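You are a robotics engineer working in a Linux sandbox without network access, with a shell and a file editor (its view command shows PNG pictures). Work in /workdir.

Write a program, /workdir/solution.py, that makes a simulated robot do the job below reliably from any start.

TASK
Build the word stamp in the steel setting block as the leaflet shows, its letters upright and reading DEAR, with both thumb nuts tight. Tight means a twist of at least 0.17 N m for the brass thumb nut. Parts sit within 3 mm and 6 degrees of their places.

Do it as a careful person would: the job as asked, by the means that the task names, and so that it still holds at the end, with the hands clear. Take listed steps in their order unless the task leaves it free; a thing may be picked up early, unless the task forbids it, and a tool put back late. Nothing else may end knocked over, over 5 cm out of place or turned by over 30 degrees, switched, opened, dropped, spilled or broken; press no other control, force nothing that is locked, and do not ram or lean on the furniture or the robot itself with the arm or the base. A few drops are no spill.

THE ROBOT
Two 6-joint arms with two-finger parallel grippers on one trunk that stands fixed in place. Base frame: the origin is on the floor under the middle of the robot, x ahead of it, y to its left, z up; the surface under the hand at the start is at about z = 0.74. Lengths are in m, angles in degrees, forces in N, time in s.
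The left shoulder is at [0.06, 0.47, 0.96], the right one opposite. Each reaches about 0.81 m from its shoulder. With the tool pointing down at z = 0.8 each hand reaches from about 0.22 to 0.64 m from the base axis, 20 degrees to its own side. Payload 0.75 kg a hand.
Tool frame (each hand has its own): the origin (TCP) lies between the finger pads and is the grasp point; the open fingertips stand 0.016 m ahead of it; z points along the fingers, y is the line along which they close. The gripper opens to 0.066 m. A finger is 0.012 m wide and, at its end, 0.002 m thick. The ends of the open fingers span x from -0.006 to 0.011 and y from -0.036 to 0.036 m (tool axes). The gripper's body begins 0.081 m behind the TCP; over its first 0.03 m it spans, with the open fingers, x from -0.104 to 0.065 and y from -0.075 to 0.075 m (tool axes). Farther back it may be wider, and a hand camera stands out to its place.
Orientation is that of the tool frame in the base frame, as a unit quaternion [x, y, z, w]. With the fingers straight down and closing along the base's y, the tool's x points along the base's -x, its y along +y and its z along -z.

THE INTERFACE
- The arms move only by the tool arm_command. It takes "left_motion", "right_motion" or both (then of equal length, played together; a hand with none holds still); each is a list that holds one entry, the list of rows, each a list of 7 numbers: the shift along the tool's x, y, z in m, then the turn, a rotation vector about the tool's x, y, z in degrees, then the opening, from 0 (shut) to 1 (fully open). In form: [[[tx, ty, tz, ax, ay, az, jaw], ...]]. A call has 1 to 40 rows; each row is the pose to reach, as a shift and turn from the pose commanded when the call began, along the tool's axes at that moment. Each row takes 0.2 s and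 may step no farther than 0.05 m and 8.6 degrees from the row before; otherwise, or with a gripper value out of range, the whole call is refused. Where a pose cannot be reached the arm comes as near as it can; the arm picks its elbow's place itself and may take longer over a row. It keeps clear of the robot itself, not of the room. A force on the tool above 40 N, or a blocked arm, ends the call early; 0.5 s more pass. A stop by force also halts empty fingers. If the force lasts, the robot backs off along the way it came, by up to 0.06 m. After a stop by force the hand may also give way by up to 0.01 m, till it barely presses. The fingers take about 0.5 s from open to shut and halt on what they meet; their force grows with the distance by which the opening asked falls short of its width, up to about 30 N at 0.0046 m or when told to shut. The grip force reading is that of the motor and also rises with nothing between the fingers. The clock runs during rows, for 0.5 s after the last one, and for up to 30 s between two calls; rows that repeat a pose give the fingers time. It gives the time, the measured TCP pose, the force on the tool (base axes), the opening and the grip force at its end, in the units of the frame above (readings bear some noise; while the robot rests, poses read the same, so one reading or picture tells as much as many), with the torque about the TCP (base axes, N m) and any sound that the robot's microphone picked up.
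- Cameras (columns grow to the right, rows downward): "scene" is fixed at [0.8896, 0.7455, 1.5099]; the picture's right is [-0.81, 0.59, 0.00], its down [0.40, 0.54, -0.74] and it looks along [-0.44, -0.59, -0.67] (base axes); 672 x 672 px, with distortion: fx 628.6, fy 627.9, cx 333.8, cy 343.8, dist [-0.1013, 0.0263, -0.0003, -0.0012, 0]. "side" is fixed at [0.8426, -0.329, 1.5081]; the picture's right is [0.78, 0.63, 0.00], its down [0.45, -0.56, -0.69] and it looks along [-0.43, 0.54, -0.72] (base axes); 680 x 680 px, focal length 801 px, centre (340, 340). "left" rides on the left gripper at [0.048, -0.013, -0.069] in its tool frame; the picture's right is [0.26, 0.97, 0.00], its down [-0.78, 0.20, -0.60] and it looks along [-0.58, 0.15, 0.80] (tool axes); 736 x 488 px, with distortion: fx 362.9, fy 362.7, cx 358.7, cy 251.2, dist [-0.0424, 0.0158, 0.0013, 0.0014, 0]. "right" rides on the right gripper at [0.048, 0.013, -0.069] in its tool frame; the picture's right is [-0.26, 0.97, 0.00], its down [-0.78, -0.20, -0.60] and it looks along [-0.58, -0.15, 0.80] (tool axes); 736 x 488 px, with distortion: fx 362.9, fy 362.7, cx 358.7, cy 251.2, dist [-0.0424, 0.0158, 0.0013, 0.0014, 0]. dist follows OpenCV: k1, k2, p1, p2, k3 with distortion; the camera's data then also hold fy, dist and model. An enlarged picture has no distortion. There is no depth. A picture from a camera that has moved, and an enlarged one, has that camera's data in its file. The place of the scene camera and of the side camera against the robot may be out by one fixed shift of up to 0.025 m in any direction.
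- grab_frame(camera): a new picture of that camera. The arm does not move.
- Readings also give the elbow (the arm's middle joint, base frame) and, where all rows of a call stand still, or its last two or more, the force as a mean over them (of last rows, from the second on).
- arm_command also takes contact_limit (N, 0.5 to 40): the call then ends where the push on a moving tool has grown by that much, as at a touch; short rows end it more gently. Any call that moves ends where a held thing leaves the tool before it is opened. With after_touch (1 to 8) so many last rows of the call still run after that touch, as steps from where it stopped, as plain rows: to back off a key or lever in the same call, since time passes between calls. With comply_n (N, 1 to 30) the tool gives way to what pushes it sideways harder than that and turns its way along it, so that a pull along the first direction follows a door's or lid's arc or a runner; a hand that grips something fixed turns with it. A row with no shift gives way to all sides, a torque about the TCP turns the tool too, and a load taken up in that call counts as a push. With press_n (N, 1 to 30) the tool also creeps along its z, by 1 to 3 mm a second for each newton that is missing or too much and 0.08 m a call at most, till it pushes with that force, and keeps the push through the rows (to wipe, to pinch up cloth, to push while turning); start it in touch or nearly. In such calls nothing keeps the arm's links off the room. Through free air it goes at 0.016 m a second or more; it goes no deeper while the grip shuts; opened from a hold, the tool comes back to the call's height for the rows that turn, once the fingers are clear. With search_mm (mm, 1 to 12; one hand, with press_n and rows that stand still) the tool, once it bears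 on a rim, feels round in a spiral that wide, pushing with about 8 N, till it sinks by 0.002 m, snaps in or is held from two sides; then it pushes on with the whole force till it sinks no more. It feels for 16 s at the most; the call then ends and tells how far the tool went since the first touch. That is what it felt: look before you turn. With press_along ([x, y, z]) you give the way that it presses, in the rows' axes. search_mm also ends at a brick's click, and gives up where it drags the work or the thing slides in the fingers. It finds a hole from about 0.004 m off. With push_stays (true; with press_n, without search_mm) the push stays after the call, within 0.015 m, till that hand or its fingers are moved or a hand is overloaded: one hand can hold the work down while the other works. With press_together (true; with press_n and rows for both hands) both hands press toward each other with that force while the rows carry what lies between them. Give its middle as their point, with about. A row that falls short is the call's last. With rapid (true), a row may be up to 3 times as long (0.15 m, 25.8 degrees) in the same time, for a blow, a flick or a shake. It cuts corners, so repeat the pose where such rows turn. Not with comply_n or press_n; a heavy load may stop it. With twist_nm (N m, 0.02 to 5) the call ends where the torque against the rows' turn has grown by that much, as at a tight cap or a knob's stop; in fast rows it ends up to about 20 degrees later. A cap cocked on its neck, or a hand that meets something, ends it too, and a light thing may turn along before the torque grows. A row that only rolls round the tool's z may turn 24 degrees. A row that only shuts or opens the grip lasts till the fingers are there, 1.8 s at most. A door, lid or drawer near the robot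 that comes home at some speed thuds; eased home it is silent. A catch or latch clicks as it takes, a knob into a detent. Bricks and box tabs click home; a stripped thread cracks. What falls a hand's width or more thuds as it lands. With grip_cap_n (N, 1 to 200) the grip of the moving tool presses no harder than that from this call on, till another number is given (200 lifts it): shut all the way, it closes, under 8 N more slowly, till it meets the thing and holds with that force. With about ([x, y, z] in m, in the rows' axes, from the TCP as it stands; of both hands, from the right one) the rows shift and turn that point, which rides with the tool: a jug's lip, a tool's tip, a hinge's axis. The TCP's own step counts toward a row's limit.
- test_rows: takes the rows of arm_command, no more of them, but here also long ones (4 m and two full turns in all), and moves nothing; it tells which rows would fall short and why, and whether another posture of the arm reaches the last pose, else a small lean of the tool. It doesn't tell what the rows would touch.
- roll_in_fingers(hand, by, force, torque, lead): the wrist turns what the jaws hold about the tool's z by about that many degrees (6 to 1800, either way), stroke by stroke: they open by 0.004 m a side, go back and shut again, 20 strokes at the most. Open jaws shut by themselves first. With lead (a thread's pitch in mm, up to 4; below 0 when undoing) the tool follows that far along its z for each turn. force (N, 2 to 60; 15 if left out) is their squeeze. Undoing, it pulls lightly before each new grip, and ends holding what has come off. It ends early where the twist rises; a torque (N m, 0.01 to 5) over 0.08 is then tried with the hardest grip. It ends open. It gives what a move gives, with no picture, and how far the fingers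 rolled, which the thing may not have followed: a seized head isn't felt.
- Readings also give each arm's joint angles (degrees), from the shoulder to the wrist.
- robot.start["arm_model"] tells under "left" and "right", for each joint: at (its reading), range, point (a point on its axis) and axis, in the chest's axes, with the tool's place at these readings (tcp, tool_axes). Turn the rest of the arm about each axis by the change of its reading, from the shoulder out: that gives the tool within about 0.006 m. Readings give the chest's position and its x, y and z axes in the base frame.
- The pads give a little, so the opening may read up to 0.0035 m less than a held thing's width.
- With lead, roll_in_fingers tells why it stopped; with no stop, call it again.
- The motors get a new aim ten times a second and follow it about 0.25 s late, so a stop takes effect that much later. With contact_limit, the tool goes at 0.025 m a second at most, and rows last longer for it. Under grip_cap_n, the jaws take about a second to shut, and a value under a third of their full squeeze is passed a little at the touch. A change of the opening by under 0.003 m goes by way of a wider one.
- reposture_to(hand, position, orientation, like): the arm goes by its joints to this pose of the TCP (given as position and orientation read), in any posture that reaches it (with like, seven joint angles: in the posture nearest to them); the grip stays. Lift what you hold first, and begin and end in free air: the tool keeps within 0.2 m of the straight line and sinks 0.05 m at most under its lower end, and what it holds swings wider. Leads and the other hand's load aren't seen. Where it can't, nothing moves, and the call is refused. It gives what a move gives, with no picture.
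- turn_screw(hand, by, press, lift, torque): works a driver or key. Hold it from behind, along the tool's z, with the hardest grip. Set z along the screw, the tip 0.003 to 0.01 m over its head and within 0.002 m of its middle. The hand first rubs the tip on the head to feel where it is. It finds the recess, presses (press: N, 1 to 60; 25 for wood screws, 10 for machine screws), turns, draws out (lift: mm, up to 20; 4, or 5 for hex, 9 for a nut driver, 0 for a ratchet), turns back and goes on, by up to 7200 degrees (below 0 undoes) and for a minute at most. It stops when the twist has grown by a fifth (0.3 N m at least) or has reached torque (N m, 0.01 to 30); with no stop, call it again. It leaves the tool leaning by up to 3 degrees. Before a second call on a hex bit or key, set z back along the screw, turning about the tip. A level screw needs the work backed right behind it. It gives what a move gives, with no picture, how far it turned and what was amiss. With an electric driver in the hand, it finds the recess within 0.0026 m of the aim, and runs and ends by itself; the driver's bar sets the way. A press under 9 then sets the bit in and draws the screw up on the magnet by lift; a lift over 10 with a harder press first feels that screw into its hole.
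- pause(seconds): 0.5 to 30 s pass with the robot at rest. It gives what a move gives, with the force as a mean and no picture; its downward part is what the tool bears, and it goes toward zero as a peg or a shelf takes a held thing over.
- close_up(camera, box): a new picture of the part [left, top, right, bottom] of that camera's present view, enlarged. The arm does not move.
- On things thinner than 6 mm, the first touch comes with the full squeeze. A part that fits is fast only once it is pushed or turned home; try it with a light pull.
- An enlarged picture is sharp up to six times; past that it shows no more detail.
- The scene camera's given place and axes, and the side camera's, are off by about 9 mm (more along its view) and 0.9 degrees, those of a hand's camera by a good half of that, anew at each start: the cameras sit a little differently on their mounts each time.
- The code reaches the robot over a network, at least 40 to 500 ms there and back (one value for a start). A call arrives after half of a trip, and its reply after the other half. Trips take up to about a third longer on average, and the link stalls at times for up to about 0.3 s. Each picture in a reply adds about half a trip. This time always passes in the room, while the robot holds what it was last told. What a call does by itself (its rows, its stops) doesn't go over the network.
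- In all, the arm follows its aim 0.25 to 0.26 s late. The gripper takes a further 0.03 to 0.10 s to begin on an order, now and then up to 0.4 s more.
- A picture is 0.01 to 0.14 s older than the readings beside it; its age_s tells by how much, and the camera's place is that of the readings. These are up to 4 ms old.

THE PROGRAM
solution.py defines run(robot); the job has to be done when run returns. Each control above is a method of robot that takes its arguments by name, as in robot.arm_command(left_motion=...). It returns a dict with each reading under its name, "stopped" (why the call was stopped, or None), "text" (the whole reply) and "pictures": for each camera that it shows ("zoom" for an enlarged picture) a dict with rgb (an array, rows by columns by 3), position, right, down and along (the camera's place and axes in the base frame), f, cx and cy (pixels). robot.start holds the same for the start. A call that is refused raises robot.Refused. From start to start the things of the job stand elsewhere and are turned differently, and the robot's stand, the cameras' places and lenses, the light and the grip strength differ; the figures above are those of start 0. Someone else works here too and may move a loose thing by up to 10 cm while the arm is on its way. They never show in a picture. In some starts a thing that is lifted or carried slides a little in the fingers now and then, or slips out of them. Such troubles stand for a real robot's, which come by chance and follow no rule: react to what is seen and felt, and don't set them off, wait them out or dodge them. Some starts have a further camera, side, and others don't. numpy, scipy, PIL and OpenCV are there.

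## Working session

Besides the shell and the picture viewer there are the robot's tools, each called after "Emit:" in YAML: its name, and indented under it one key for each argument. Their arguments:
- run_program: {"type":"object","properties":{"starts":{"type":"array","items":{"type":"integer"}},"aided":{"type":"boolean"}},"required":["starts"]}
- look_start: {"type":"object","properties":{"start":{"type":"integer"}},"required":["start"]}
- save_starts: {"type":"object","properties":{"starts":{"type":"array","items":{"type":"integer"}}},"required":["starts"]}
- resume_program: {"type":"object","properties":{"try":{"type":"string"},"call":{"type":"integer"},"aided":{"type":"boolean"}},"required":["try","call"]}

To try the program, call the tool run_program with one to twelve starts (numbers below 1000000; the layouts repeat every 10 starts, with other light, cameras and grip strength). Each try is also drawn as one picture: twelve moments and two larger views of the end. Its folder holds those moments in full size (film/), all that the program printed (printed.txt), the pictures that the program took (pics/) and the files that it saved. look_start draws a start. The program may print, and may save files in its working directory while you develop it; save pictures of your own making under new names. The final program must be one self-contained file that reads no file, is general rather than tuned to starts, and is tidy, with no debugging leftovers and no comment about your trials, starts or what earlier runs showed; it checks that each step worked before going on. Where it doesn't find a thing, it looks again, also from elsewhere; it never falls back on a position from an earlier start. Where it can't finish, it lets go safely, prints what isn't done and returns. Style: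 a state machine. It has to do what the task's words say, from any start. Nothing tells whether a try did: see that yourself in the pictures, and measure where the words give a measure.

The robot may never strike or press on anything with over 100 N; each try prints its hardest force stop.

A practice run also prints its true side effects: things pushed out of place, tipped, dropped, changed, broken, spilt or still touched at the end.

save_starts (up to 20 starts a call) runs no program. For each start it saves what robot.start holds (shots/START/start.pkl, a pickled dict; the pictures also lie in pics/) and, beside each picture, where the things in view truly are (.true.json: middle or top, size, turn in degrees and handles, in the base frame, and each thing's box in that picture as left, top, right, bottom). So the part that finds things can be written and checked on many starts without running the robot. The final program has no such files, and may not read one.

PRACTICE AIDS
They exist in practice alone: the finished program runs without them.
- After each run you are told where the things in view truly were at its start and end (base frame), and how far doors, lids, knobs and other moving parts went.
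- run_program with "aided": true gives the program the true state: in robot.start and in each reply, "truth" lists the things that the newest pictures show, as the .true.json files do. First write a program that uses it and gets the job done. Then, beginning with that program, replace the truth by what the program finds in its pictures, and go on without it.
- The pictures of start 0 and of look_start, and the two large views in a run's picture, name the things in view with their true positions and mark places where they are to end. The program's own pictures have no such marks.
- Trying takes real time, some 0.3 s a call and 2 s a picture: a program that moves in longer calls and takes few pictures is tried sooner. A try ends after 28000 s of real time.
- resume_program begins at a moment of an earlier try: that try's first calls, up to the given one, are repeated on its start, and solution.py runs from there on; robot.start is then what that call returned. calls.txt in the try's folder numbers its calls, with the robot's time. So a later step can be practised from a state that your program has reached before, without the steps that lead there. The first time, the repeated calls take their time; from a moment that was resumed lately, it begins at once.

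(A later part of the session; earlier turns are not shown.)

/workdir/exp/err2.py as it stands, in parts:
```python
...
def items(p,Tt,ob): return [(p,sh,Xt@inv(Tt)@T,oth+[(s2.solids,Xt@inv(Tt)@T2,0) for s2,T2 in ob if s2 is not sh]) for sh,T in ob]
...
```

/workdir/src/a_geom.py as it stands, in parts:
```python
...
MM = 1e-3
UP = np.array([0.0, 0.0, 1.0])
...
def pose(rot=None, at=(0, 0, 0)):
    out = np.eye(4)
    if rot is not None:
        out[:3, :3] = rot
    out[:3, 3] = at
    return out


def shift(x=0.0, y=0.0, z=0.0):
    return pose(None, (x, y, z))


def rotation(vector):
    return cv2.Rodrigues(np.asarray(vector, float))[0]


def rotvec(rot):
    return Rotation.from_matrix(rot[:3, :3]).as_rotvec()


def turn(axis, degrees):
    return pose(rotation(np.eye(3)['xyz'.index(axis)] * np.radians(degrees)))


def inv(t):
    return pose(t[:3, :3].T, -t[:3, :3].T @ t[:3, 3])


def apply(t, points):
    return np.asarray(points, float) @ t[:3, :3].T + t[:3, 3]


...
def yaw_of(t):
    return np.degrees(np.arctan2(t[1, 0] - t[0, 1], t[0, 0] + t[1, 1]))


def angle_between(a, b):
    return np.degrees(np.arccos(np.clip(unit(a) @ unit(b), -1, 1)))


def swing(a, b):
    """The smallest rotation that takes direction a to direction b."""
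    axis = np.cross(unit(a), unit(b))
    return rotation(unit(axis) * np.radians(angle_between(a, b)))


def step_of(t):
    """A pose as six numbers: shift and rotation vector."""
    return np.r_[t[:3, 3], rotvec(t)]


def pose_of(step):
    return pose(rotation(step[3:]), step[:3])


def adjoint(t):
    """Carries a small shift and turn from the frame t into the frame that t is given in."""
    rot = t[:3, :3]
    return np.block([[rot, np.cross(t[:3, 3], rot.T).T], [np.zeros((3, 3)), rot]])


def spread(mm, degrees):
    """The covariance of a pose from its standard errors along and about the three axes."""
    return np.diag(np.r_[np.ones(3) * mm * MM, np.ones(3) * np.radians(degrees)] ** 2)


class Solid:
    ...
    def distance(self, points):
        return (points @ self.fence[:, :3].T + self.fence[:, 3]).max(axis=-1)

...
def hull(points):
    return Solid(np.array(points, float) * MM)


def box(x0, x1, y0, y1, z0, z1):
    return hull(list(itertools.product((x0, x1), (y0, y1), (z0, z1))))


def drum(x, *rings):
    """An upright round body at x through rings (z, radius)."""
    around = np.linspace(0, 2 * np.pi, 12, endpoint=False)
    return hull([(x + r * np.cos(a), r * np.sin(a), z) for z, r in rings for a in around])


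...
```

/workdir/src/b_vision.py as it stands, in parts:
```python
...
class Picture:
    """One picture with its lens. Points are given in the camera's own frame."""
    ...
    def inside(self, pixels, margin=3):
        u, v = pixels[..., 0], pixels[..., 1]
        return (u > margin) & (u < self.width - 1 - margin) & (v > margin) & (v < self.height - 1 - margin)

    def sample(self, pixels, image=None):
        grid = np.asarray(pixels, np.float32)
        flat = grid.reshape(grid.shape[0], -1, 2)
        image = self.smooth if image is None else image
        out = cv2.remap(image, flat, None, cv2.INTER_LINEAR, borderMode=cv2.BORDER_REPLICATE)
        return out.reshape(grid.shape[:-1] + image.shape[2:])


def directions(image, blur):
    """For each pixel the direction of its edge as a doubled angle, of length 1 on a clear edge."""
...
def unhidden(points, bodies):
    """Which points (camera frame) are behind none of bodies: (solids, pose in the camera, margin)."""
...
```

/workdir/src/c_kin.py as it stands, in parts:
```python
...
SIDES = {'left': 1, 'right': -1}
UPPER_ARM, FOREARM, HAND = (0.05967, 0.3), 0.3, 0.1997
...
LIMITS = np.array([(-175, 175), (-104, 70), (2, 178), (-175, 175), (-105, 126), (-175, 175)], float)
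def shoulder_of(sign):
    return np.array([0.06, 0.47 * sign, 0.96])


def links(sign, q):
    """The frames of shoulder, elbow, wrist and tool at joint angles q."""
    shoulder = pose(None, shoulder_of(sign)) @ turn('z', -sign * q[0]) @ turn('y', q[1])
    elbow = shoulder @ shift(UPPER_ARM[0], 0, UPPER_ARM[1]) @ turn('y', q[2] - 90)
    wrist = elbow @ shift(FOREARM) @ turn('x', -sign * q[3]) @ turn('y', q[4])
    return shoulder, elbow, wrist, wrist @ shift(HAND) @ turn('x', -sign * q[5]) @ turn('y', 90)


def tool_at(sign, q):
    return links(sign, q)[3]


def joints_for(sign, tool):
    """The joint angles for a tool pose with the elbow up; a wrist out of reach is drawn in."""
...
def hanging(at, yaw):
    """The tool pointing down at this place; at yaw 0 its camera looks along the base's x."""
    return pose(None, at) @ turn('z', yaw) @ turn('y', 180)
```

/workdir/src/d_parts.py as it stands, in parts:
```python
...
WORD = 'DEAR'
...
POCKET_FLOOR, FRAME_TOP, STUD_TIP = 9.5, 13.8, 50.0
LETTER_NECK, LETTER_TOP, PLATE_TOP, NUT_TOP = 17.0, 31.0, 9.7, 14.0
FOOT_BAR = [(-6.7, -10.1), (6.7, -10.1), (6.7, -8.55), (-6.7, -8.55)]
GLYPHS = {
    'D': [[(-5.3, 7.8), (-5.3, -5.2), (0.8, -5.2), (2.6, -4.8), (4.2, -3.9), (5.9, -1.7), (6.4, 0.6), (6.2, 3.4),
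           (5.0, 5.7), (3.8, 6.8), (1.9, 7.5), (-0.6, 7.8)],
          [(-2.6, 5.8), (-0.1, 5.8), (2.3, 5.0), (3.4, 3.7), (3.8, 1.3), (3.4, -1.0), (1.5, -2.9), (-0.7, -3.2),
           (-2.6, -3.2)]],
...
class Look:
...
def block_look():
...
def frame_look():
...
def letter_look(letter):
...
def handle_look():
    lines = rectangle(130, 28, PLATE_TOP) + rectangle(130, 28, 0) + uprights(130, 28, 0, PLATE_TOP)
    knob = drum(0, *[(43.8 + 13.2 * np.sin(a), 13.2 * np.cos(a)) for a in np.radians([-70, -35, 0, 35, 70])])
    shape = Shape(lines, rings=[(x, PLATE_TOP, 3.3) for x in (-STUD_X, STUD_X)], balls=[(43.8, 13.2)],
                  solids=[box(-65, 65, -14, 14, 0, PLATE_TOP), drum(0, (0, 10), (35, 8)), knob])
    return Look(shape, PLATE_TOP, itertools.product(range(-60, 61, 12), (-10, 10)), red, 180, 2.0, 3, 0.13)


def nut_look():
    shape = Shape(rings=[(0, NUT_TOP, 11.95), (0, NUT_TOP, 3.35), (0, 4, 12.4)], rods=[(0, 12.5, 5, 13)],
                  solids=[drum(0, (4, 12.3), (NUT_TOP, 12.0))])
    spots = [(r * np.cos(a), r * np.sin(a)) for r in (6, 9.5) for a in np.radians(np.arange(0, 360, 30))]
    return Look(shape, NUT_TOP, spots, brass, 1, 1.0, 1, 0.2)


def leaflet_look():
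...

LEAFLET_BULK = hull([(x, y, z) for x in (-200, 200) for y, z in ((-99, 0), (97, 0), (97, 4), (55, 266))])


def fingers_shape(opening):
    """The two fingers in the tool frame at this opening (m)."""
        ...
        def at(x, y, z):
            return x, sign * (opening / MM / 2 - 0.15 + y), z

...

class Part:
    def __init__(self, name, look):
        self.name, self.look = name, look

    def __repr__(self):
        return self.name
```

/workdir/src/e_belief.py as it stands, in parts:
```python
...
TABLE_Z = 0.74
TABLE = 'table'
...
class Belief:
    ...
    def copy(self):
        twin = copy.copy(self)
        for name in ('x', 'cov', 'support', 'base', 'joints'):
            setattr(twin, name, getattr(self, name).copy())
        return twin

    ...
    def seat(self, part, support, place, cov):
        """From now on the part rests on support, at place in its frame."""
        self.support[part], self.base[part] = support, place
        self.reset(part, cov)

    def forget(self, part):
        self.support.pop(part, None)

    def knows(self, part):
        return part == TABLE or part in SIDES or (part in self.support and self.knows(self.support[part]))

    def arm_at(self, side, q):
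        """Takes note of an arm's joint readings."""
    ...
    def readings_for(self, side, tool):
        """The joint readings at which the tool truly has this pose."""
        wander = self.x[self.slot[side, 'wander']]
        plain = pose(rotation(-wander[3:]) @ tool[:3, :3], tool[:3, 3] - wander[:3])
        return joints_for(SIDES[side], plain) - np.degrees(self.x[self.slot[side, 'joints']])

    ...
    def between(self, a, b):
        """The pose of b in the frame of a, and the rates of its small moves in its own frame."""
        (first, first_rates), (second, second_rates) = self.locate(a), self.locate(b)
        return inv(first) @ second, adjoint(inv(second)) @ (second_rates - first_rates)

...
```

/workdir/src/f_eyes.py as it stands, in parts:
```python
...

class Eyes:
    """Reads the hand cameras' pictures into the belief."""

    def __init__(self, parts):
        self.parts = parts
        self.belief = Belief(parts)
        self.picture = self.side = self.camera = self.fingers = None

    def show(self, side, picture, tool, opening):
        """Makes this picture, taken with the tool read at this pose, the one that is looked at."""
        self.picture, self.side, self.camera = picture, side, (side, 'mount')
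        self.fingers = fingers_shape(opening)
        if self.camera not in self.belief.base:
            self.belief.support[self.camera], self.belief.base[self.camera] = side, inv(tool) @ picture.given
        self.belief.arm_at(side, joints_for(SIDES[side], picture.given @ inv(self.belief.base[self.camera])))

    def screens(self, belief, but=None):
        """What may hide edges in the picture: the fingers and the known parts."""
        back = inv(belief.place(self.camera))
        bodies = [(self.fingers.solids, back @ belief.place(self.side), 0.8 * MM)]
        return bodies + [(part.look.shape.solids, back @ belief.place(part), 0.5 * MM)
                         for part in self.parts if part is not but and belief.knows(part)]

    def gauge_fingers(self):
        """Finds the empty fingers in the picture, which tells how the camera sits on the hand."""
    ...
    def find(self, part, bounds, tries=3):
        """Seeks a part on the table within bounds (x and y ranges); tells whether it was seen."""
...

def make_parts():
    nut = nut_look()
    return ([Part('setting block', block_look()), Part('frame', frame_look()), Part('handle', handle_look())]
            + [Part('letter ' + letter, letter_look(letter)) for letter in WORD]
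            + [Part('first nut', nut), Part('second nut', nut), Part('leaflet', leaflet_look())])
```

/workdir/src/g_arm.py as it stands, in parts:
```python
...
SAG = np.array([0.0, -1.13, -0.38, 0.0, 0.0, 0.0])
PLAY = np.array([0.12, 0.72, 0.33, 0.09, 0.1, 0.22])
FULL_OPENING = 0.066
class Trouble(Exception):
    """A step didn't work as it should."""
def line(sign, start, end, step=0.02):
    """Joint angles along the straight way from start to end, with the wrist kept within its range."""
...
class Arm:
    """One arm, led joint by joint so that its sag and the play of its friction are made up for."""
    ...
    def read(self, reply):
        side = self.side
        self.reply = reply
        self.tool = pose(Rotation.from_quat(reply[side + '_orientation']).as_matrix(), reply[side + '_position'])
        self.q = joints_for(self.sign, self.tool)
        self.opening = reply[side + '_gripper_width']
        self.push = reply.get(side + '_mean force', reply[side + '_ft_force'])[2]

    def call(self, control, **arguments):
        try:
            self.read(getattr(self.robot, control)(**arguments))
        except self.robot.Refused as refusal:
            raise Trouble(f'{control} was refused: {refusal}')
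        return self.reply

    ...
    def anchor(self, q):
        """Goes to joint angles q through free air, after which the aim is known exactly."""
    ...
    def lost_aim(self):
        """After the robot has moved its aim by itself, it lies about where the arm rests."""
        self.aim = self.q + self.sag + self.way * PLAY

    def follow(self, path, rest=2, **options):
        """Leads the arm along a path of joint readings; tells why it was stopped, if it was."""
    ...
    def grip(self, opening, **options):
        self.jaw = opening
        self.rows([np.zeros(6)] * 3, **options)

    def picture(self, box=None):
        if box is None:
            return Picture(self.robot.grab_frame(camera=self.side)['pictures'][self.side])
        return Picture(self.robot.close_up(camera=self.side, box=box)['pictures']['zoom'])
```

```bash
cd /workdir && python - <<'EOF'
p='/workdir/src/d_parts.py'; s=open(p).read()
s=s.replace('''

LEAFLET_BULK = hull([(x, y, z) for x in (-200, 200) for y, z in ((-99, 0), (97, 0), (97, 4), (55, 266))])
''','')
a=s.index('class Part:')
s=s[:a]+'''class Hold:
    """A way to grip a part: the fingertips reach deep mm past the point at, with this turn and lean."""

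    def __init__(self, at, deep, yaw, lean, width, cost=0.0, final=True):
        self.tool = (shift(*np.multiply(at, MM)) @ turn('z', yaw) @ turn('y', 180 + lean)
                     @ shift(z=(deep - FINGERTIP) * MM))
        self.width, self.cost, self.final = width * MM, cost, final


class Part:
    """A thing of the job. mouth: how far (mm) over its seat it first meets what it goes into."""

    def __init__(self, name, look, holds=(), mouth=0.0):
        self.name, self.look, self.holds, self.mouth = name, look, holds, mouth * MM
        self.bulk, self.berth = look.shape.solids, 0.0

    def __repr__(self):
        return self.name


def make_parts():
    """The block, the frame, the handle, the letters in their order, the two nuts and the leaflet."""
    leans = (0, -10, 10, -20, 20, -30, 30, -40, 40)
    block = Part('setting block', block_look(),
                 [Hold((x, 0, 10), 4, yaw, lean, 62, abs(x) / 60)
                  for x in (0, -25, 25, -50, 50) for yaw in (0, 180) for lean in leans])
    frame = Part('frame', frame_look(),
                 [Hold((x, 0, 10), 3.5, yaw, lean, 38, abs(x) / 25)
                  for x in (0, -20, 20) for yaw in (0, 180) for lean in leans], mouth=16 - POCKET_FLOOR)
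    handle = Part('handle', handle_look(),
                  [Hold((x, 0, 6), 3.5, yaw, lean, 28) for x, yaw in ((-18, 0), (18, 180)) for lean in leans],
                  mouth=STUD_TIP - PLATE_SEAT)
    letter_holds = [Hold((0, 0, 24), 4.5, yaw, lean, 20 if yaw % 180 else 24, final=not yaw % 180)
                    for yaw in (0, 90, 180, 270) for lean in leans]
    letters = [Part('letter ' + letter, letter_look(letter), letter_holds, mouth=FRAME_TOP - LETTER_SEAT)
               for letter in WORD]
    nut, nut_holds = nut_look(), [Hold((0, 0, 9), 4.5, yaw, lean, 25, final=not lean)
                                  for yaw in range(0, 360, 30) for lean in (0, -15, 15, -30, 30)]
    nuts = [Part(name + ' nut', nut, nut_holds, mouth=STUD_TIP - NUT_SEAT) for name in ('first', 'second')]
    leaflet = Part('leaflet', leaflet_look())
    leaflet.bulk = [hull([(x, y, z) for x in (-200, 200) for y, z in ((-99, 0), (97, 0), (97, 4), (55, 266))])]
    leaflet.berth = 4 * MM
    return [block, frame, handle] + letters + nuts + [leaflet]
'''
s=s.replace('''LETTER_NECK, LETTER_TOP, PLATE_TOP, NUT_TOP = 17.0, 31.0, 9.7, 14.0
''','''LETTER_NECK, LETTER_TOP, PLATE_TOP, NUT_TOP = 17.0, 31.0, 9.7, 14.0
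LETTER_SEAT = FRAME_TOP - LETTER_NECK
PLATE_SEAT = LETTER_SEAT + LETTER_TOP
NUT_SEAT = PLATE_SEAT + PLATE_TOP
FINGERTIP = 16.0
''')
open(p,'w').write(s)
p='/workdir/src/f_eyes.py'; s=open(p).read()
s=s[:s.index('\n\ndef make_parts')]
s=s.replace('''        self.picture = self.side = self.camera = self.fingers = None
''','''        self.picture = self.side = self.camera = self.fingers = None
        self.cells = np.dstack(np.meshgrid(*(np.arange(low, high, CELL) for low, high in ZONE), [TABLE_Z]))[..., 0, :]
        self.bare = np.zeros(self.cells.shape[:2], bool)
''').replace('''        self.cells = np.dstack(np.meshgrid(*(np.arange(low, high, CELL) for low, high in ZONE), [TABLE_Z]))[..., 0, :]
''','''        xs, ys = np.meshgrid(*(np.arange(low, high, CELL) for low, high in ZONE))
        self.cells = np.dstack([xs, ys, np.full(xs.shape, TABLE_Z)])
''')
s=s.replace('''class Eyes:''','''ZONE = (0.22, 0.6), (-0.3, 0.42)
CELL = 2 * MM


class Eyes:''')
s+='''
    def map_table(self):
        """Notes which of the table's cells in view are bare, that is, free of edges."""
        points = apply(inv(self.belief.place(self.camera)), self.cells)
        pixels = self.picture.pixels(points)
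        seen = self.picture.inside(pixels, 6) & (points[..., 2] > 0.5 * np.linalg.norm(points, axis=2))
        fingers = [(solids, place, 3 * MM) for solids, place, _ in self.screens(self.belief)[:1]]
        seen[seen] = unhidden(points[seen], fingers)
        edgy = cv2.dilate(np.linalg.norm(directions(self.picture.rgb, 1.0), axis=2), None)
        self.bare[seen] = self.picture.sample(pixels, edgy)[seen] < 0.2
'''
open(p,'w').write(s)
EOF
cat > src/h_plan.py <<'EOF'


# ---------------------------------------------------------------- planning

REACH, EASY_REACH = 0.598, 0.585
CLUTTER_Z = TABLE_Z + 0.04
FAR_X, FAR_Z = 0.585, 0.935
PICK_GAP, LEAVE_GAP = 6 * MM, 3 * MM
RELAY_COST = 1.5


def skin(solid, spacing):
    """Points all over the surface of a convex body."""
    points = []
    for a, b, c in solid.points[ConvexHull(solid.points).simplices]:
        count = int(np.linalg.norm([b - a, c - b, a - c], axis=1).max() / spacing) + 1
        points += [a + ((b - a) * i + (c - a) * j) / count for i in range(count + 1) for j in range(count + 1 - i)]
    points = np.array(points)
    return np.vstack([solid.points, points[np.unique(np.round(points / spacing), axis=0, return_index=True)[1]]])


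FINGERS = np.vstack([skin(solid, spacing * MM) for solid, spacing in zip(fingers_shape(MM).solids, (5, 9, 5, 9))])
BULK = np.vstack([skin(solid, 16 * MM) for solid in (
    box(-34, 28, -75, 75, -111, -81), box(-27, 29, -55, 55, -81, -62), box(-115, -34, -28, 28, -150, -90),
    box(28, 72, -40, 40, -111, -58), drum(0, (-240, 40), (-111, 40)))])


class Move:
    """One pick and place: a part, the hand and its hold, and the place on a support where it is to go."""

    def __init__(self, part, side, hold, support, place):
        self.part, self.side, self.hold, self.support, self.place = part, side, hold, support, place


class Room:
    """Tells where a hand may be, among the known things other than the ones left out."""

    def __init__(self, belief, parts, but=()):
        self.belief, self.bodies = belief, []
        for part in parts:
            if part not in but and belief.knows(part):
                back = inv(belief.place(part))
                self.bodies += [(solid, back, part.berth) for solid in part.bulk]

    def gap(self, points):
        """How far the points keep from the things; more than 0.03 m counts as far."""
        least, middle = 1.0, points.mean(axis=0)
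        radius = np.linalg.norm(points - middle, axis=1).max() + 0.03
        for solid, back, berth in self.bodies:
            if solid.distance(apply(back, middle)) < radius:
                local = apply(back, points)
                near = np.all((local > solid.low - 0.03) & (local < solid.high + 0.03), axis=1)
                if near.any():
                    least = min(least, solid.distance(local[near]).min() - berth)
        return least

    def arm_cost(self, side, tool):
        """How awkward this tool pose is for the arm and the body of the hand; inf where it can't be."""
        sign = SIDES[side]
        far = np.linalg.norm(apply(tool, (0, 0, -HAND)) - shoulder_of(sign))
        bulk = apply(tool, BULK)
        if far > REACH or bulk[:, 2].min() < CLUTTER_Z:
            return np.inf
        q = self.belief.readings_for(side, tool)
        if np.any(q < LIMITS[:, 0] + 6) or np.any(q > LIMITS[:, 1] - 6) or q[4] < 15:
            return np.inf
        _, elbow, wrist, _ = links(sign, q)
        gap = min(self.gap(bulk), self.gap(np.linspace(elbow[:3, 3], wrist[:3, 3], 12) - 0.04 * UP))
        if gap < 4 * MM:
            return np.inf
        beyond = max(0.0, bulk[bulk[:, 2] < FAR_Z, 0].max(initial=0) - FAR_X)
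        return (100 * max(0.0, far - EASY_REACH) + 80 * max(0.0, 0.016 - gap) + (150 * beyond) ** 2
                + angle_between(tool[:3, 2], -UP) ** 2 / 800)

    def finger_gap(self, tool, opening):
        points = FINGERS.copy()
        points[:, 1] += np.sign(points[:, 1]) * opening / 2
        return self.gap(apply(tool, points))

    def cost(self, side, at, hold, gap):
        """How awkward it is to have a hold on a part at this pose, with the fingers gap away from it."""
        tool = at @ hold.tool
        cost = self.arm_cost(side, tool)
        if cost == np.inf:
            return cost
        free = self.finger_gap(shift(z=2.5 * MM) @ tool, min(hold.width + 2 * gap, FULL_OPENING))
        return np.inf if free < 0 else cost + 200 * max(0.0, 3 * MM - free)

    def passes(self, side, path, opening, load):
        """Whether the hand and its load (points in the tool frame) get along a path of joint readings."""
        for q in path:
            tool = self.belief.tool(side, q)
            bulk = apply(tool, BULK)
            if self.gap(bulk) < 4 * MM or self.finger_gap(tool, opening) < 8 * MM:
                return False
            if np.any((bulk[:, 0] > FAR_X + 0.015) & (bulk[:, 2] < FAR_Z)):
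                return False
            if len(load) and self.gap(apply(tool, load)) < 8 * MM:
                return False
        return True


def cheapest(options):
    """Of options (cost, ...) the possible ones, the cheapest first."""
    return sorted((option for option in options if option[0] < np.inf), key=lambda option: option[0])


def cheapest_at(room, options, at, gap):
    """The cheapest of options (cost, side, hold) once the part stands at this pose."""
    best = np.inf, None, None
    for cost, side, hold in options[:40]:
        if cost < best[0]:
            best = min(best, (cost + room.cost(side, at, hold, gap), side, hold), key=lambda option: option[0])
    return best


def plan_move(room, part, support, seats, spots):
    """The next move that brings a part to one of its seats on support, or to a spot from where it can go on."""
    start, under = room.belief.place(part), room.belief.place(support)
    ways = list(itertools.product(SIDES, part.holds))
    picks = cheapest((hold.cost + room.cost(side, start, hold, PICK_GAP), side, hold) for side, hold in ways)
    ends = {(side, hold): min(((room.cost(side, under @ seat, hold, LEAVE_GAP), seat) for seat in seats),
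                              key=lambda option: option[0]) for side, hold in ways if hold.final}
    best, move = np.inf, None
    for cost, side, hold in picks:
        if hold.final and cost + ends[side, hold][0] < best:
            best, move = cost + ends[side, hold][0], Move(part, side, hold, support, ends[side, hold][1])
    lasts = cheapest((hold.cost + cost, side, hold) for (side, hold), (cost, _) in ends.items())
    if not picks or not lasts:
        return None
    for spot in spots:
        if RELAY_COST + picks[0][0] + lasts[0][0] > best - 0.05:
            break
        cost, side, hold = cheapest_at(room, picks, spot, LEAVE_GAP)
        if RELAY_COST + cost + lasts[0][0] < best:
            cost += RELAY_COST + cheapest_at(room, lasts, spot, PICK_GAP)[0]
            if cost < best:
                best, move = cost, Move(part, side, hold, TABLE, inv(room.belief.place(TABLE)) @ spot)
    return move


def free_spots(eyes, room, part):
    """Poses on the bare table, in reach of both hands where possible, at which the part has room."""
    space = cv2.distanceTransform(np.pad(eyes.bare, 1).astype(np.uint8), cv2.DIST_L2, 5)[1:-1, 1:-1] * CELL
    length, width = np.ptp(part.look.corners[:, :2], axis=0)
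    spine = np.linspace(-1, 1, 7)[:, None] * (max(length - width, 0) / 2, 0, 0)
    xs, ys = np.meshgrid(np.arange(0.28, 0.5, 0.02), np.arange(-0.12, 0.3, 0.02))
    places = sorted(zip(xs.ravel(), ys.ravel()), key=lambda at: np.hypot(at[0] - 0.33, at[1]))
    table, taken = room.belief.place(TABLE)[2, 3], []
    for x, y in places:
        if len(taken) >= 12 or any(np.hypot(x - a, y - b) < 0.03 for a, b in taken):
            continue
        for yaw in np.arange(0, max(part.look.period, 90), 30):
            spot = shift(x, y, table) @ turn('z', yaw)
            columns, rows = np.rint((apply(spot, spine)[:, :2] - eyes.cells[0, 0, :2]) / CELL).astype(int).T
            if (space[rows.clip(0, len(space) - 1), columns.clip(0, space.shape[1] - 1)].min() > width / 2 + 0.012
                    and room.gap(apply(spot, np.vstack([part.look.corners, spine]))) > 0.015):
                taken += [(x, y)] * ((x, y) not in taken)
                yield spot
EOF
cat > src/i_skills.py <<'EOF'


# ---------------------------------------------------------------- skills

PARKING = {'left': hanging((0.27, 0.36, 1.1), -15), 'right': hanging((0.28, -0.34, 1.07), 15)}
HUBS = {'left': (0.35, 0.08), 'right': (0.35, -0.1)}
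TOUCH = 7.0
STANDING = spread((6, 6, 0.1), (0.1, 0.1, 5))
IN_FINGERS = spread(2, 5)


def raised(place, height):
    return shift(z=height) @ place


class Hands:
    """What the arms do with the parts, guided by the hand cameras."""

    def __init__(self, robot, parts):
        self.parts, self.eyes = parts, Eyes(parts)
        self.arms = {side: Arm(robot, side) for side in SIDES}
        self.gauged, self.parked = set(), set()

    @property
    def belief(self):
        for side, arm in self.arms.items():
            if self.eyes.belief.joints.get(side) is not arm.q:
                self.eyes.belief.arm_at(side, arm.q)
        return self.eyes.belief

    def held(self, side):
        return next((part for part in self.parts if self.belief.support.get(part) == side), None)

    def room(self, but=()):
        return Room(self.belief, self.parts, list(but) + [self.held(side) for side in SIDES])

    # ---- going about

    def path(self, side, tools, start=None):
        path = [self.arms[side].q if start is None else start]
        for tool in tools:
            path += line(SIDES[side], path[-1], self.belief.readings_for(side, tool))
        return path[1:]

    def follow(self, side, path):
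        stopped = self.arms[side].follow(path)
        if stopped:
            raise Trouble(f'the {side} arm was stopped: {stopped}')

    def go(self, side, *tools):
        self.follow(side, self.path(side, tools))

    def travel(self, side, goal):
        """Takes the hand up, over and down to goal, as low as the things on the way allow."""
        for other in SIDES:
            if other != side:
                self.park(other)
        self.parked.discard(side)
        self.follow(side, self.route(side, goal))

    def route(self, side, goal):
        arm, room, part, start = self.arms[side], self.room(), self.held(side), self.belief.place(side)
        load = apply(self.belief.between(side, part)[0], part.look.corners) if part else np.zeros((0, 3))
        lowest = np.vstack([load, (0, 0, FINGERTIP * MM)])
        floor = CLUTTER_Z + max(-(lowest @ tool[2, :3]).min() for tool in (start, goal))
        for height in floor + np.array([0, 0.025, 0.05, 0.09, 0.15, 0.27]):
            up, over = (raised(tool, max(0.0, height - tool[2, 3])) for tool in (start, goal))
            hub = [pose(tool[:3, :3], (*HUBS[side], tool[2, 3])) for tool in (up, over)]
            for stops in ([over], hub + [over]):
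                rise = self.path(side, [up])
                across = self.path(side, stops, rise[-1])
                if room.passes(side, across, max(arm.opening, arm.jaw), load):
                    return rise + across + self.path(side, [goal], across[-1])
        raise Trouble(f'there is no free way for the {side} hand')

    def park(self, side):
        if side not in self.parked:
            self.follow(side, self.route(side, PARKING[side]))
            self.parked.add(side)

    def rise(self):
        """Takes both hands straight up, over everything, and then to their parking places."""
        for side, arm in self.arms.items():
            arm.jaw = FULL_OPENING
            arm.anchor(joints_for(arm.sign, raised(arm.tool, max(0.0, 1.07 - arm.tool[2, 3]))))
        for side in sorted(SIDES, key=lambda side: -abs(self.arms[side].tool[1, 3])):
            self.arms[side].anchor(joints_for(SIDES[side], PARKING[side]))
            self.parked.add(side)

    # ---- looking

    def look(self, side, box=None):
        arm = self.arms[side]
        picture = arm.picture(box)
        self.eyes.show(side, picture, arm.tool, arm.opening)
        if box is None and not self.held(side):
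            if side not in self.gauged and self.eyes.gauge_fingers():
                self.gauged.add(side)
            self.eyes.map_table()

    def track(self, part):
        """Updates a part from the last picture, seeking it farther off if it stood on the table."""
        support = self.belief.support.get(part)
        if support in SIDES:
            return self.eyes.track(part, IN_FINGERS)
        if support != TABLE:
            return self.eyes.track(part, spread(1.5, 3))
        x, y = self.belief.place(part)[:2, 3]
        return self.eyes.track(part, STANDING) or self.eyes.find(part, ((x - 0.12, x + 0.12), (y - 0.12, y + 0.12)))

    # ---- fine moves

    def offset(self, key, goal):
        """The shift and turn, in base axes, that take a hand or what it holds to goal."""
        now = self.belief.place(key)
        twist = rotvec(goal @ inv(now))
        if key not in SIDES and key.look.period == 1:
            twist = rotvec(swing(now[:3, 2], goal[:3, 2]))
        return goal[:3, 3] - now[:3, 3], twist

    def tool_for(self, side, key, way, twist):
        point = self.belief.place(key)[:3, 3]
        return shift(*(point + way)) @ pose(rotation(twist)) @ shift(*-point) @ self.belief.place(side)

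    def bring(self, side, key, goal):
        self.go(side, self.tool_for(side, key, *self.offset(key, goal)))

    def nudge(self, side, key, way, twist=np.zeros(3)):
        arm = self.arms[side]
        twist = twist * (np.abs(np.degrees(twist)) > (1.0, 1.0, 0.3))
        stopped = arm.nudge(self.belief.readings_for(side, self.tool_for(side, key, way, twist)) - arm.q)
        if stopped:
            raise Trouble(f'the {side} arm was stopped: {stopped}')

    def centre(self, side, key, goal, tolerance):
        """Nudges the hand sideways till key is over goal."""
        for _ in range(5):
            way, twist = self.offset(key, goal)
            if np.linalg.norm(way[:2]) < tolerance and abs(np.degrees(twist[2])) < 0.6:
                return
            self.nudge(side, key, way * (1, 1, 0), twist)

    def lower(self, side, key, goal, steer_above, beyond=0.0):
        """Lowers key to goal, or beyond it, till it meets something; tells how far over goal it ends."""
        for _ in range(30):
            way, twist = self.offset(key, goal)
            height = -way[2]
            if height + beyond < 0.6 * MM or self.arms[side].push > TOUCH:
                break
            way[2] = -min(height + beyond, 3 * MM)
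            steered = height > steer_above
            self.nudge(side, key, way * (steered, steered, 1), twist * steered)
        return height

    # ---- pick and place

    def sight_for_pick(self, move):
        """Looks at the part to be picked; tells whether it still is about where the move was planned for."""
        before = self.belief.place(move.part)
        self.look(move.side)
        if not self.track(move.part):
            self.belief.forget(move.part)
            raise Trouble(f'the {move.part} is not where it was')
        moved = step_of(inv(before) @ self.belief.place(move.part))
        return np.linalg.norm(moved[:3]) < 0.012 and np.degrees(np.linalg.norm(moved[3:])) < 12

    def grasp(self, move):
        """Closes the hand on the part where it stands; False if it has moved so that a new plan is needed."""
        part, side, hold, arm = move.part, move.side, move.hold, self.arms[move.side]
        arm.jaw = FULL_OPENING
        self.travel(side, raised(self.belief.place(part) @ hold.tool, 0.06))
        if not self.sight_for_pick(move):
            return False
        arm.jaw = min(hold.width + 2 * PICK_GAP, FULL_OPENING)
        self.go(side, *(raised(self.belief.place(part) @ hold.tool, height) for height in (0.045, 0.017)))
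        if not self.sight_for_pick(move):
            return False
        goal = self.belief.place(part) @ hold.tool
        self.centre(side, side, goal, 1.0 * MM)
        if self.lower(side, side, goal, 0) > 4 * MM:
            raise Trouble(f'the fingers met something on their way down to the {part}')
        arm.grip(0)
        if not -4.5 * MM < arm.opening - hold.width < 2 * MM:
            raise Trouble(f'the fingers closed to {arm.opening / MM:.1f} mm on the {part}')
        slid = step_of(self.belief.between(side, part)[0] @ hold.tool) * (1, 0, 1, 0, 1, 0)
        place = pose_of(slid) @ inv(hold.tool)
        carry = adjoint(inv(place))
        self.belief.seat(part, side, place, carry @ spread((0.8, 0.4, 0.8), (1, 1, 0.8)) @ carry.T)
        return True

    def check_held(self, move):
        arm = self.arms[move.side]
        if arm.opening < move.hold.width - 6 * MM:
            raise Trouble(f'the {move.part} has left the fingers')

    def goal(self, move):
        return self.belief.place(move.support) @ move.place

    def carry(self, move, height):
        """Takes the held part to this height over its goal."""
        self.travel(move.side, self.tool_for(move.side, move.part, *self.offset(move.part, raised(self.goal(move), height))))
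        self.check_held(move)

    def release(self, move, cov):
        """Opens the fingers, leaves the part on its support and lifts the hand clear of it."""
        side, arm = move.side, self.arms[move.side]
        place = self.belief.between(move.support, move.part)[0]
        level = pose(turn('z', yaw_of(place))[:3, :3], (*place[:2, 3], move.place[2, 3]))
        arm.grip(min(move.hold.width + 2 * LEAVE_GAP, FULL_OPENING))
        self.belief.seat(move.part, move.support, level, cov)
        self.go(side, raised(self.belief.place(side), 0.045))
        arm.grip(FULL_OPENING)

    def set_down(self, move):
        self.carry(move, 0.015)
        self.look(move.side)
        self.track(move.part)
        self.bring(move.side, move.part, raised(self.goal(move), 0.007))
        self.lower(move.side, move.part, self.goal(move), np.inf, beyond=4 * MM)
        self.release(move, spread((2, 2, 0.1), (0.1, 0.1, 3)))

    def sight_seat(self, move):
        """Looks at the held part and at what it goes into."""
        self.look(move.side)
        chain = [move.support]
        while self.belief.support[chain[0]] != TABLE:
            chain.insert(0, self.belief.support[chain[0]])
        seen = [self.track(part) for part in chain]
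        seen += [self.eyes.track(part) for part in self.parts if self.belief.support.get(part) is move.support]
        self.track(move.part)
        self.check_held(move)
        return any(seen)

    def insert(self, move, depth):
        """Lowers the held part into its seat; tells whether it got to within depth of it."""
        part, side = move.part, move.side
        self.bring(side, part, raised(self.goal(move), part.mouth + 0.007))
        self.sight_seat(move)
        self.centre(side, part, self.goal(move), 0.6 * MM)
        return self.lower(side, part, self.goal(move), part.mouth - 2 * MM, beyond=3 * MM) < depth
EOF
python - <<'EOF'
p='/workdir/src/g_arm.py'; s=open(p).read()
s=s.replace('''        self.aim = self.q + self.sag + self.way * PLAY

    def follow''','''        self.sag = SAG.copy()
        self.aim = self.q + SAG + self.way * PLAY

    def nudge(self, change):
        """Moves the aim by a small change of the joints; tells why it was stopped, if it was."""
        step = step_of(inv(tool_at(self.sign, self.aim)) @ tool_at(self.sign, self.aim + change))
        count = int(max(np.linalg.norm(step[:3]) / 0.01, np.degrees(np.linalg.norm(step[3:])) / 4)) + 1
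        before, stopped = self.q, self.rows([step * min(1, (i + 1) / count) for i in range(count + 2)])
        self.aim = self.aim + change
        self.way = np.where(np.abs(self.q - before) > 0.1, np.sign(self.q - before), self.way)
        if stopped:
            self.lost_aim()
        return stopped

    def follow''')
s=s.replace('''            return Picture(self.robot.grab_frame(camera=self.side)['pictures'][self.side])
        return Picture(self.robot.close_up(camera=self.side, box=box)['pictures']['zoom'])''','''            return Picture(self.call('grab_frame', camera=self.side)['pictures'][self.side])
        return Picture(self.call('close_up', camera=self.side, box=box)['pictures']['zoom'])''')
open(p,'w').write(s)
EOF
python - <<'EOF'
import pickle
d=pickle.load(open('/workdir/runs/010_start20/s0.pkl','rb')); print(d['r'].keys())
EOF
grep -n "grab_frame" /workdir/exp/*.py
```

```text
dict_keys(['stopped', 'text', 'clock', 'left_position', 'left_orientation', 'left_ft_force', 'left_mean force', 'left_wrist_torque', 'left_gripper_width', 'left_gripper_force', 'left_joint angles', 'left_elbow', 'right_position', 'right_orientation', 'right_ft_force', 'right_mean force', 'right_wrist_torque', 'right_gripper_width', 'right_gripper_force', 'right_joint angles', 'right_elbow', "left joints allow a turn about the tool's z of", 'chest position', 'chest axes'])
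/workdir/exp/base.py:35:        r=s.robot.grab_frame(camera=cam) if box is None else s.robot.close_up(camera=cam,box=box)
/workdir/exp/m2.py:6:        pic=robot.grab_frame(camera=a.side)['pictures'][a.side]
```

```bash
cd /workdir && sed -n 28,45p exp/base.py; sed -n 1,14p exp/m2.py; python - <<'EOF'
import pickle
d=pickle.load(open('/workdir/runs/010_start20/s0.pkl','rb')); print(d['r']['text']); print({k:v for k,v in d['pic'].items() if k!='rgb'})
EOF
```

```text
        if s.r['stopped']: print('STOP',s.r['stopped'])
        return s.r
    def go(s,p,R,it=2,**kw):
        for i in range(it):
            s.rel(np.array(p)-s.p,R@s.R.T,**kw)
    def shot(s,name,box=None,cam=None):
        cam=cam or s.side
        r=s.robot.grab_frame(camera=cam) if box is None else s.robot.close_up(camera=cam,box=box)
        pic=r['pictures'][cam if box is None else 'zoom']
        pickle.dump(dict(pic=pic,r={k:v for k,v in s.r.items() if k not in('pictures',)},side=s.side),open(name+'.pkl','wb'))
        return pic
J6=[0,1,3,4,5,6]
def pose(R,p):
    T=np.eye(4);T[:3,:3]=R;T[:3,3]=p;return T
class Kin:
    def __init__(s,start,side):
        m=start['arm_model'][side]
        C=np.array(start['chest axes']); c=np.array(start['chest position'])
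import pickle,time
def run(robot):
    np.set_printoptions(precision=2,suppress=True,linewidth=170)
    parts=make_parts(); E=Eyes(parts); A={s:Arm(robot,s) for s in SIDES}; L,R=A['left'],A['right']
    def shot(a,name):
        pic=robot.grab_frame(camera=a.side)['pictures'][a.side]
        pickle.dump(dict(pic=pic,r={k:v for k,v in a.reply.items() if k!='pictures'},side=a.side),open(name+'.pkl','wb'))
    def go(a,at,yaw,pitch=0): 
        r=a.follow(line(a.sign,a.q,joints_for(a.sign,hanging(at,yaw)@turn('y',pitch))),rest=3)
        if r: print(r)
    R.anchor(joints_for(-1,hanging((.28,-.34,1.07),15)))
    L.anchor(joints_for(1,hanging((*L.tool[:2,3],1.07),0)))
    for k,(at,yaw,pitch) in enumerate((((.27,.05,1.02),-15,0),((.28,.19,1.04),-15,0),((.36,.10,1.0),60,0),((.29,-.05,.98),-15,0))):
        go(L,at,yaw,pitch); shot(L,'s%d'%k)
clock: 6.5
left_position: [0.2689, 0.0492, 1.0209]
left_orientation: [0.13, 0.992, -0.001, 0.001]
left_ft_force: [-3.2, 4.7, -1.0]
left_mean force: [-2.34, 4.92, -2.02]
left_wrist_torque: [-0.13, -0.02, 0.01]
left_gripper_width: 0.0661
left_gripper_force: 0.1
left_joint angles: [63.6, 22.4, 0.0, 66.5, 0.1, 91.0, 48.7]
left_elbow: [0.1342, 0.3178, 1.215]
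right_position: [0.2804, -0.3396, 1.0725]
right_orientation: [-0.13, 0.991, 0.002, 0.003]
right_ft_force: [1.5, 2.0, 0.8]
right_mean force: [2.16, 1.66, 0.55]
right_wrist_torque: [-0.02, -0.1, 0.0]
right_gripper_width: 0.0659
right_gripper_force: 0.0
right_joint angles: [30.5, -19.8, 0.0, 107.9, 0.1, 91.4, 15.5]
right_elbow: [0.0217, -0.4929, 1.2616]
left joints allow a turn about the tool's z of: [220.0, -120.0]
chest position: [0.0, 0.0, 0.9601]
chest axes: [[1.0, 0.0, 0.0], [0.0, 1.0, 0.0], [0.0, 0.0, 1.0]]
{'position': array([0.2175, 0.0489, 1.0905]), 'right': array([-3.0e-04,  1.0e+00, -2.5e-03]), 'down': array([0.8023, 0.0017, 0.5969]), 'along': array([ 0.5969, -0.0018, -0.8023]), 'f': 362.9, 'cx': 358.7, 'cy': 251.2, 'fy': 362.7, 'dist': array([-0.0424,  0.0158,  0.0013,  0.0014,  0.    ]), 'model': 'radial', 'age_s': 0.085}
```

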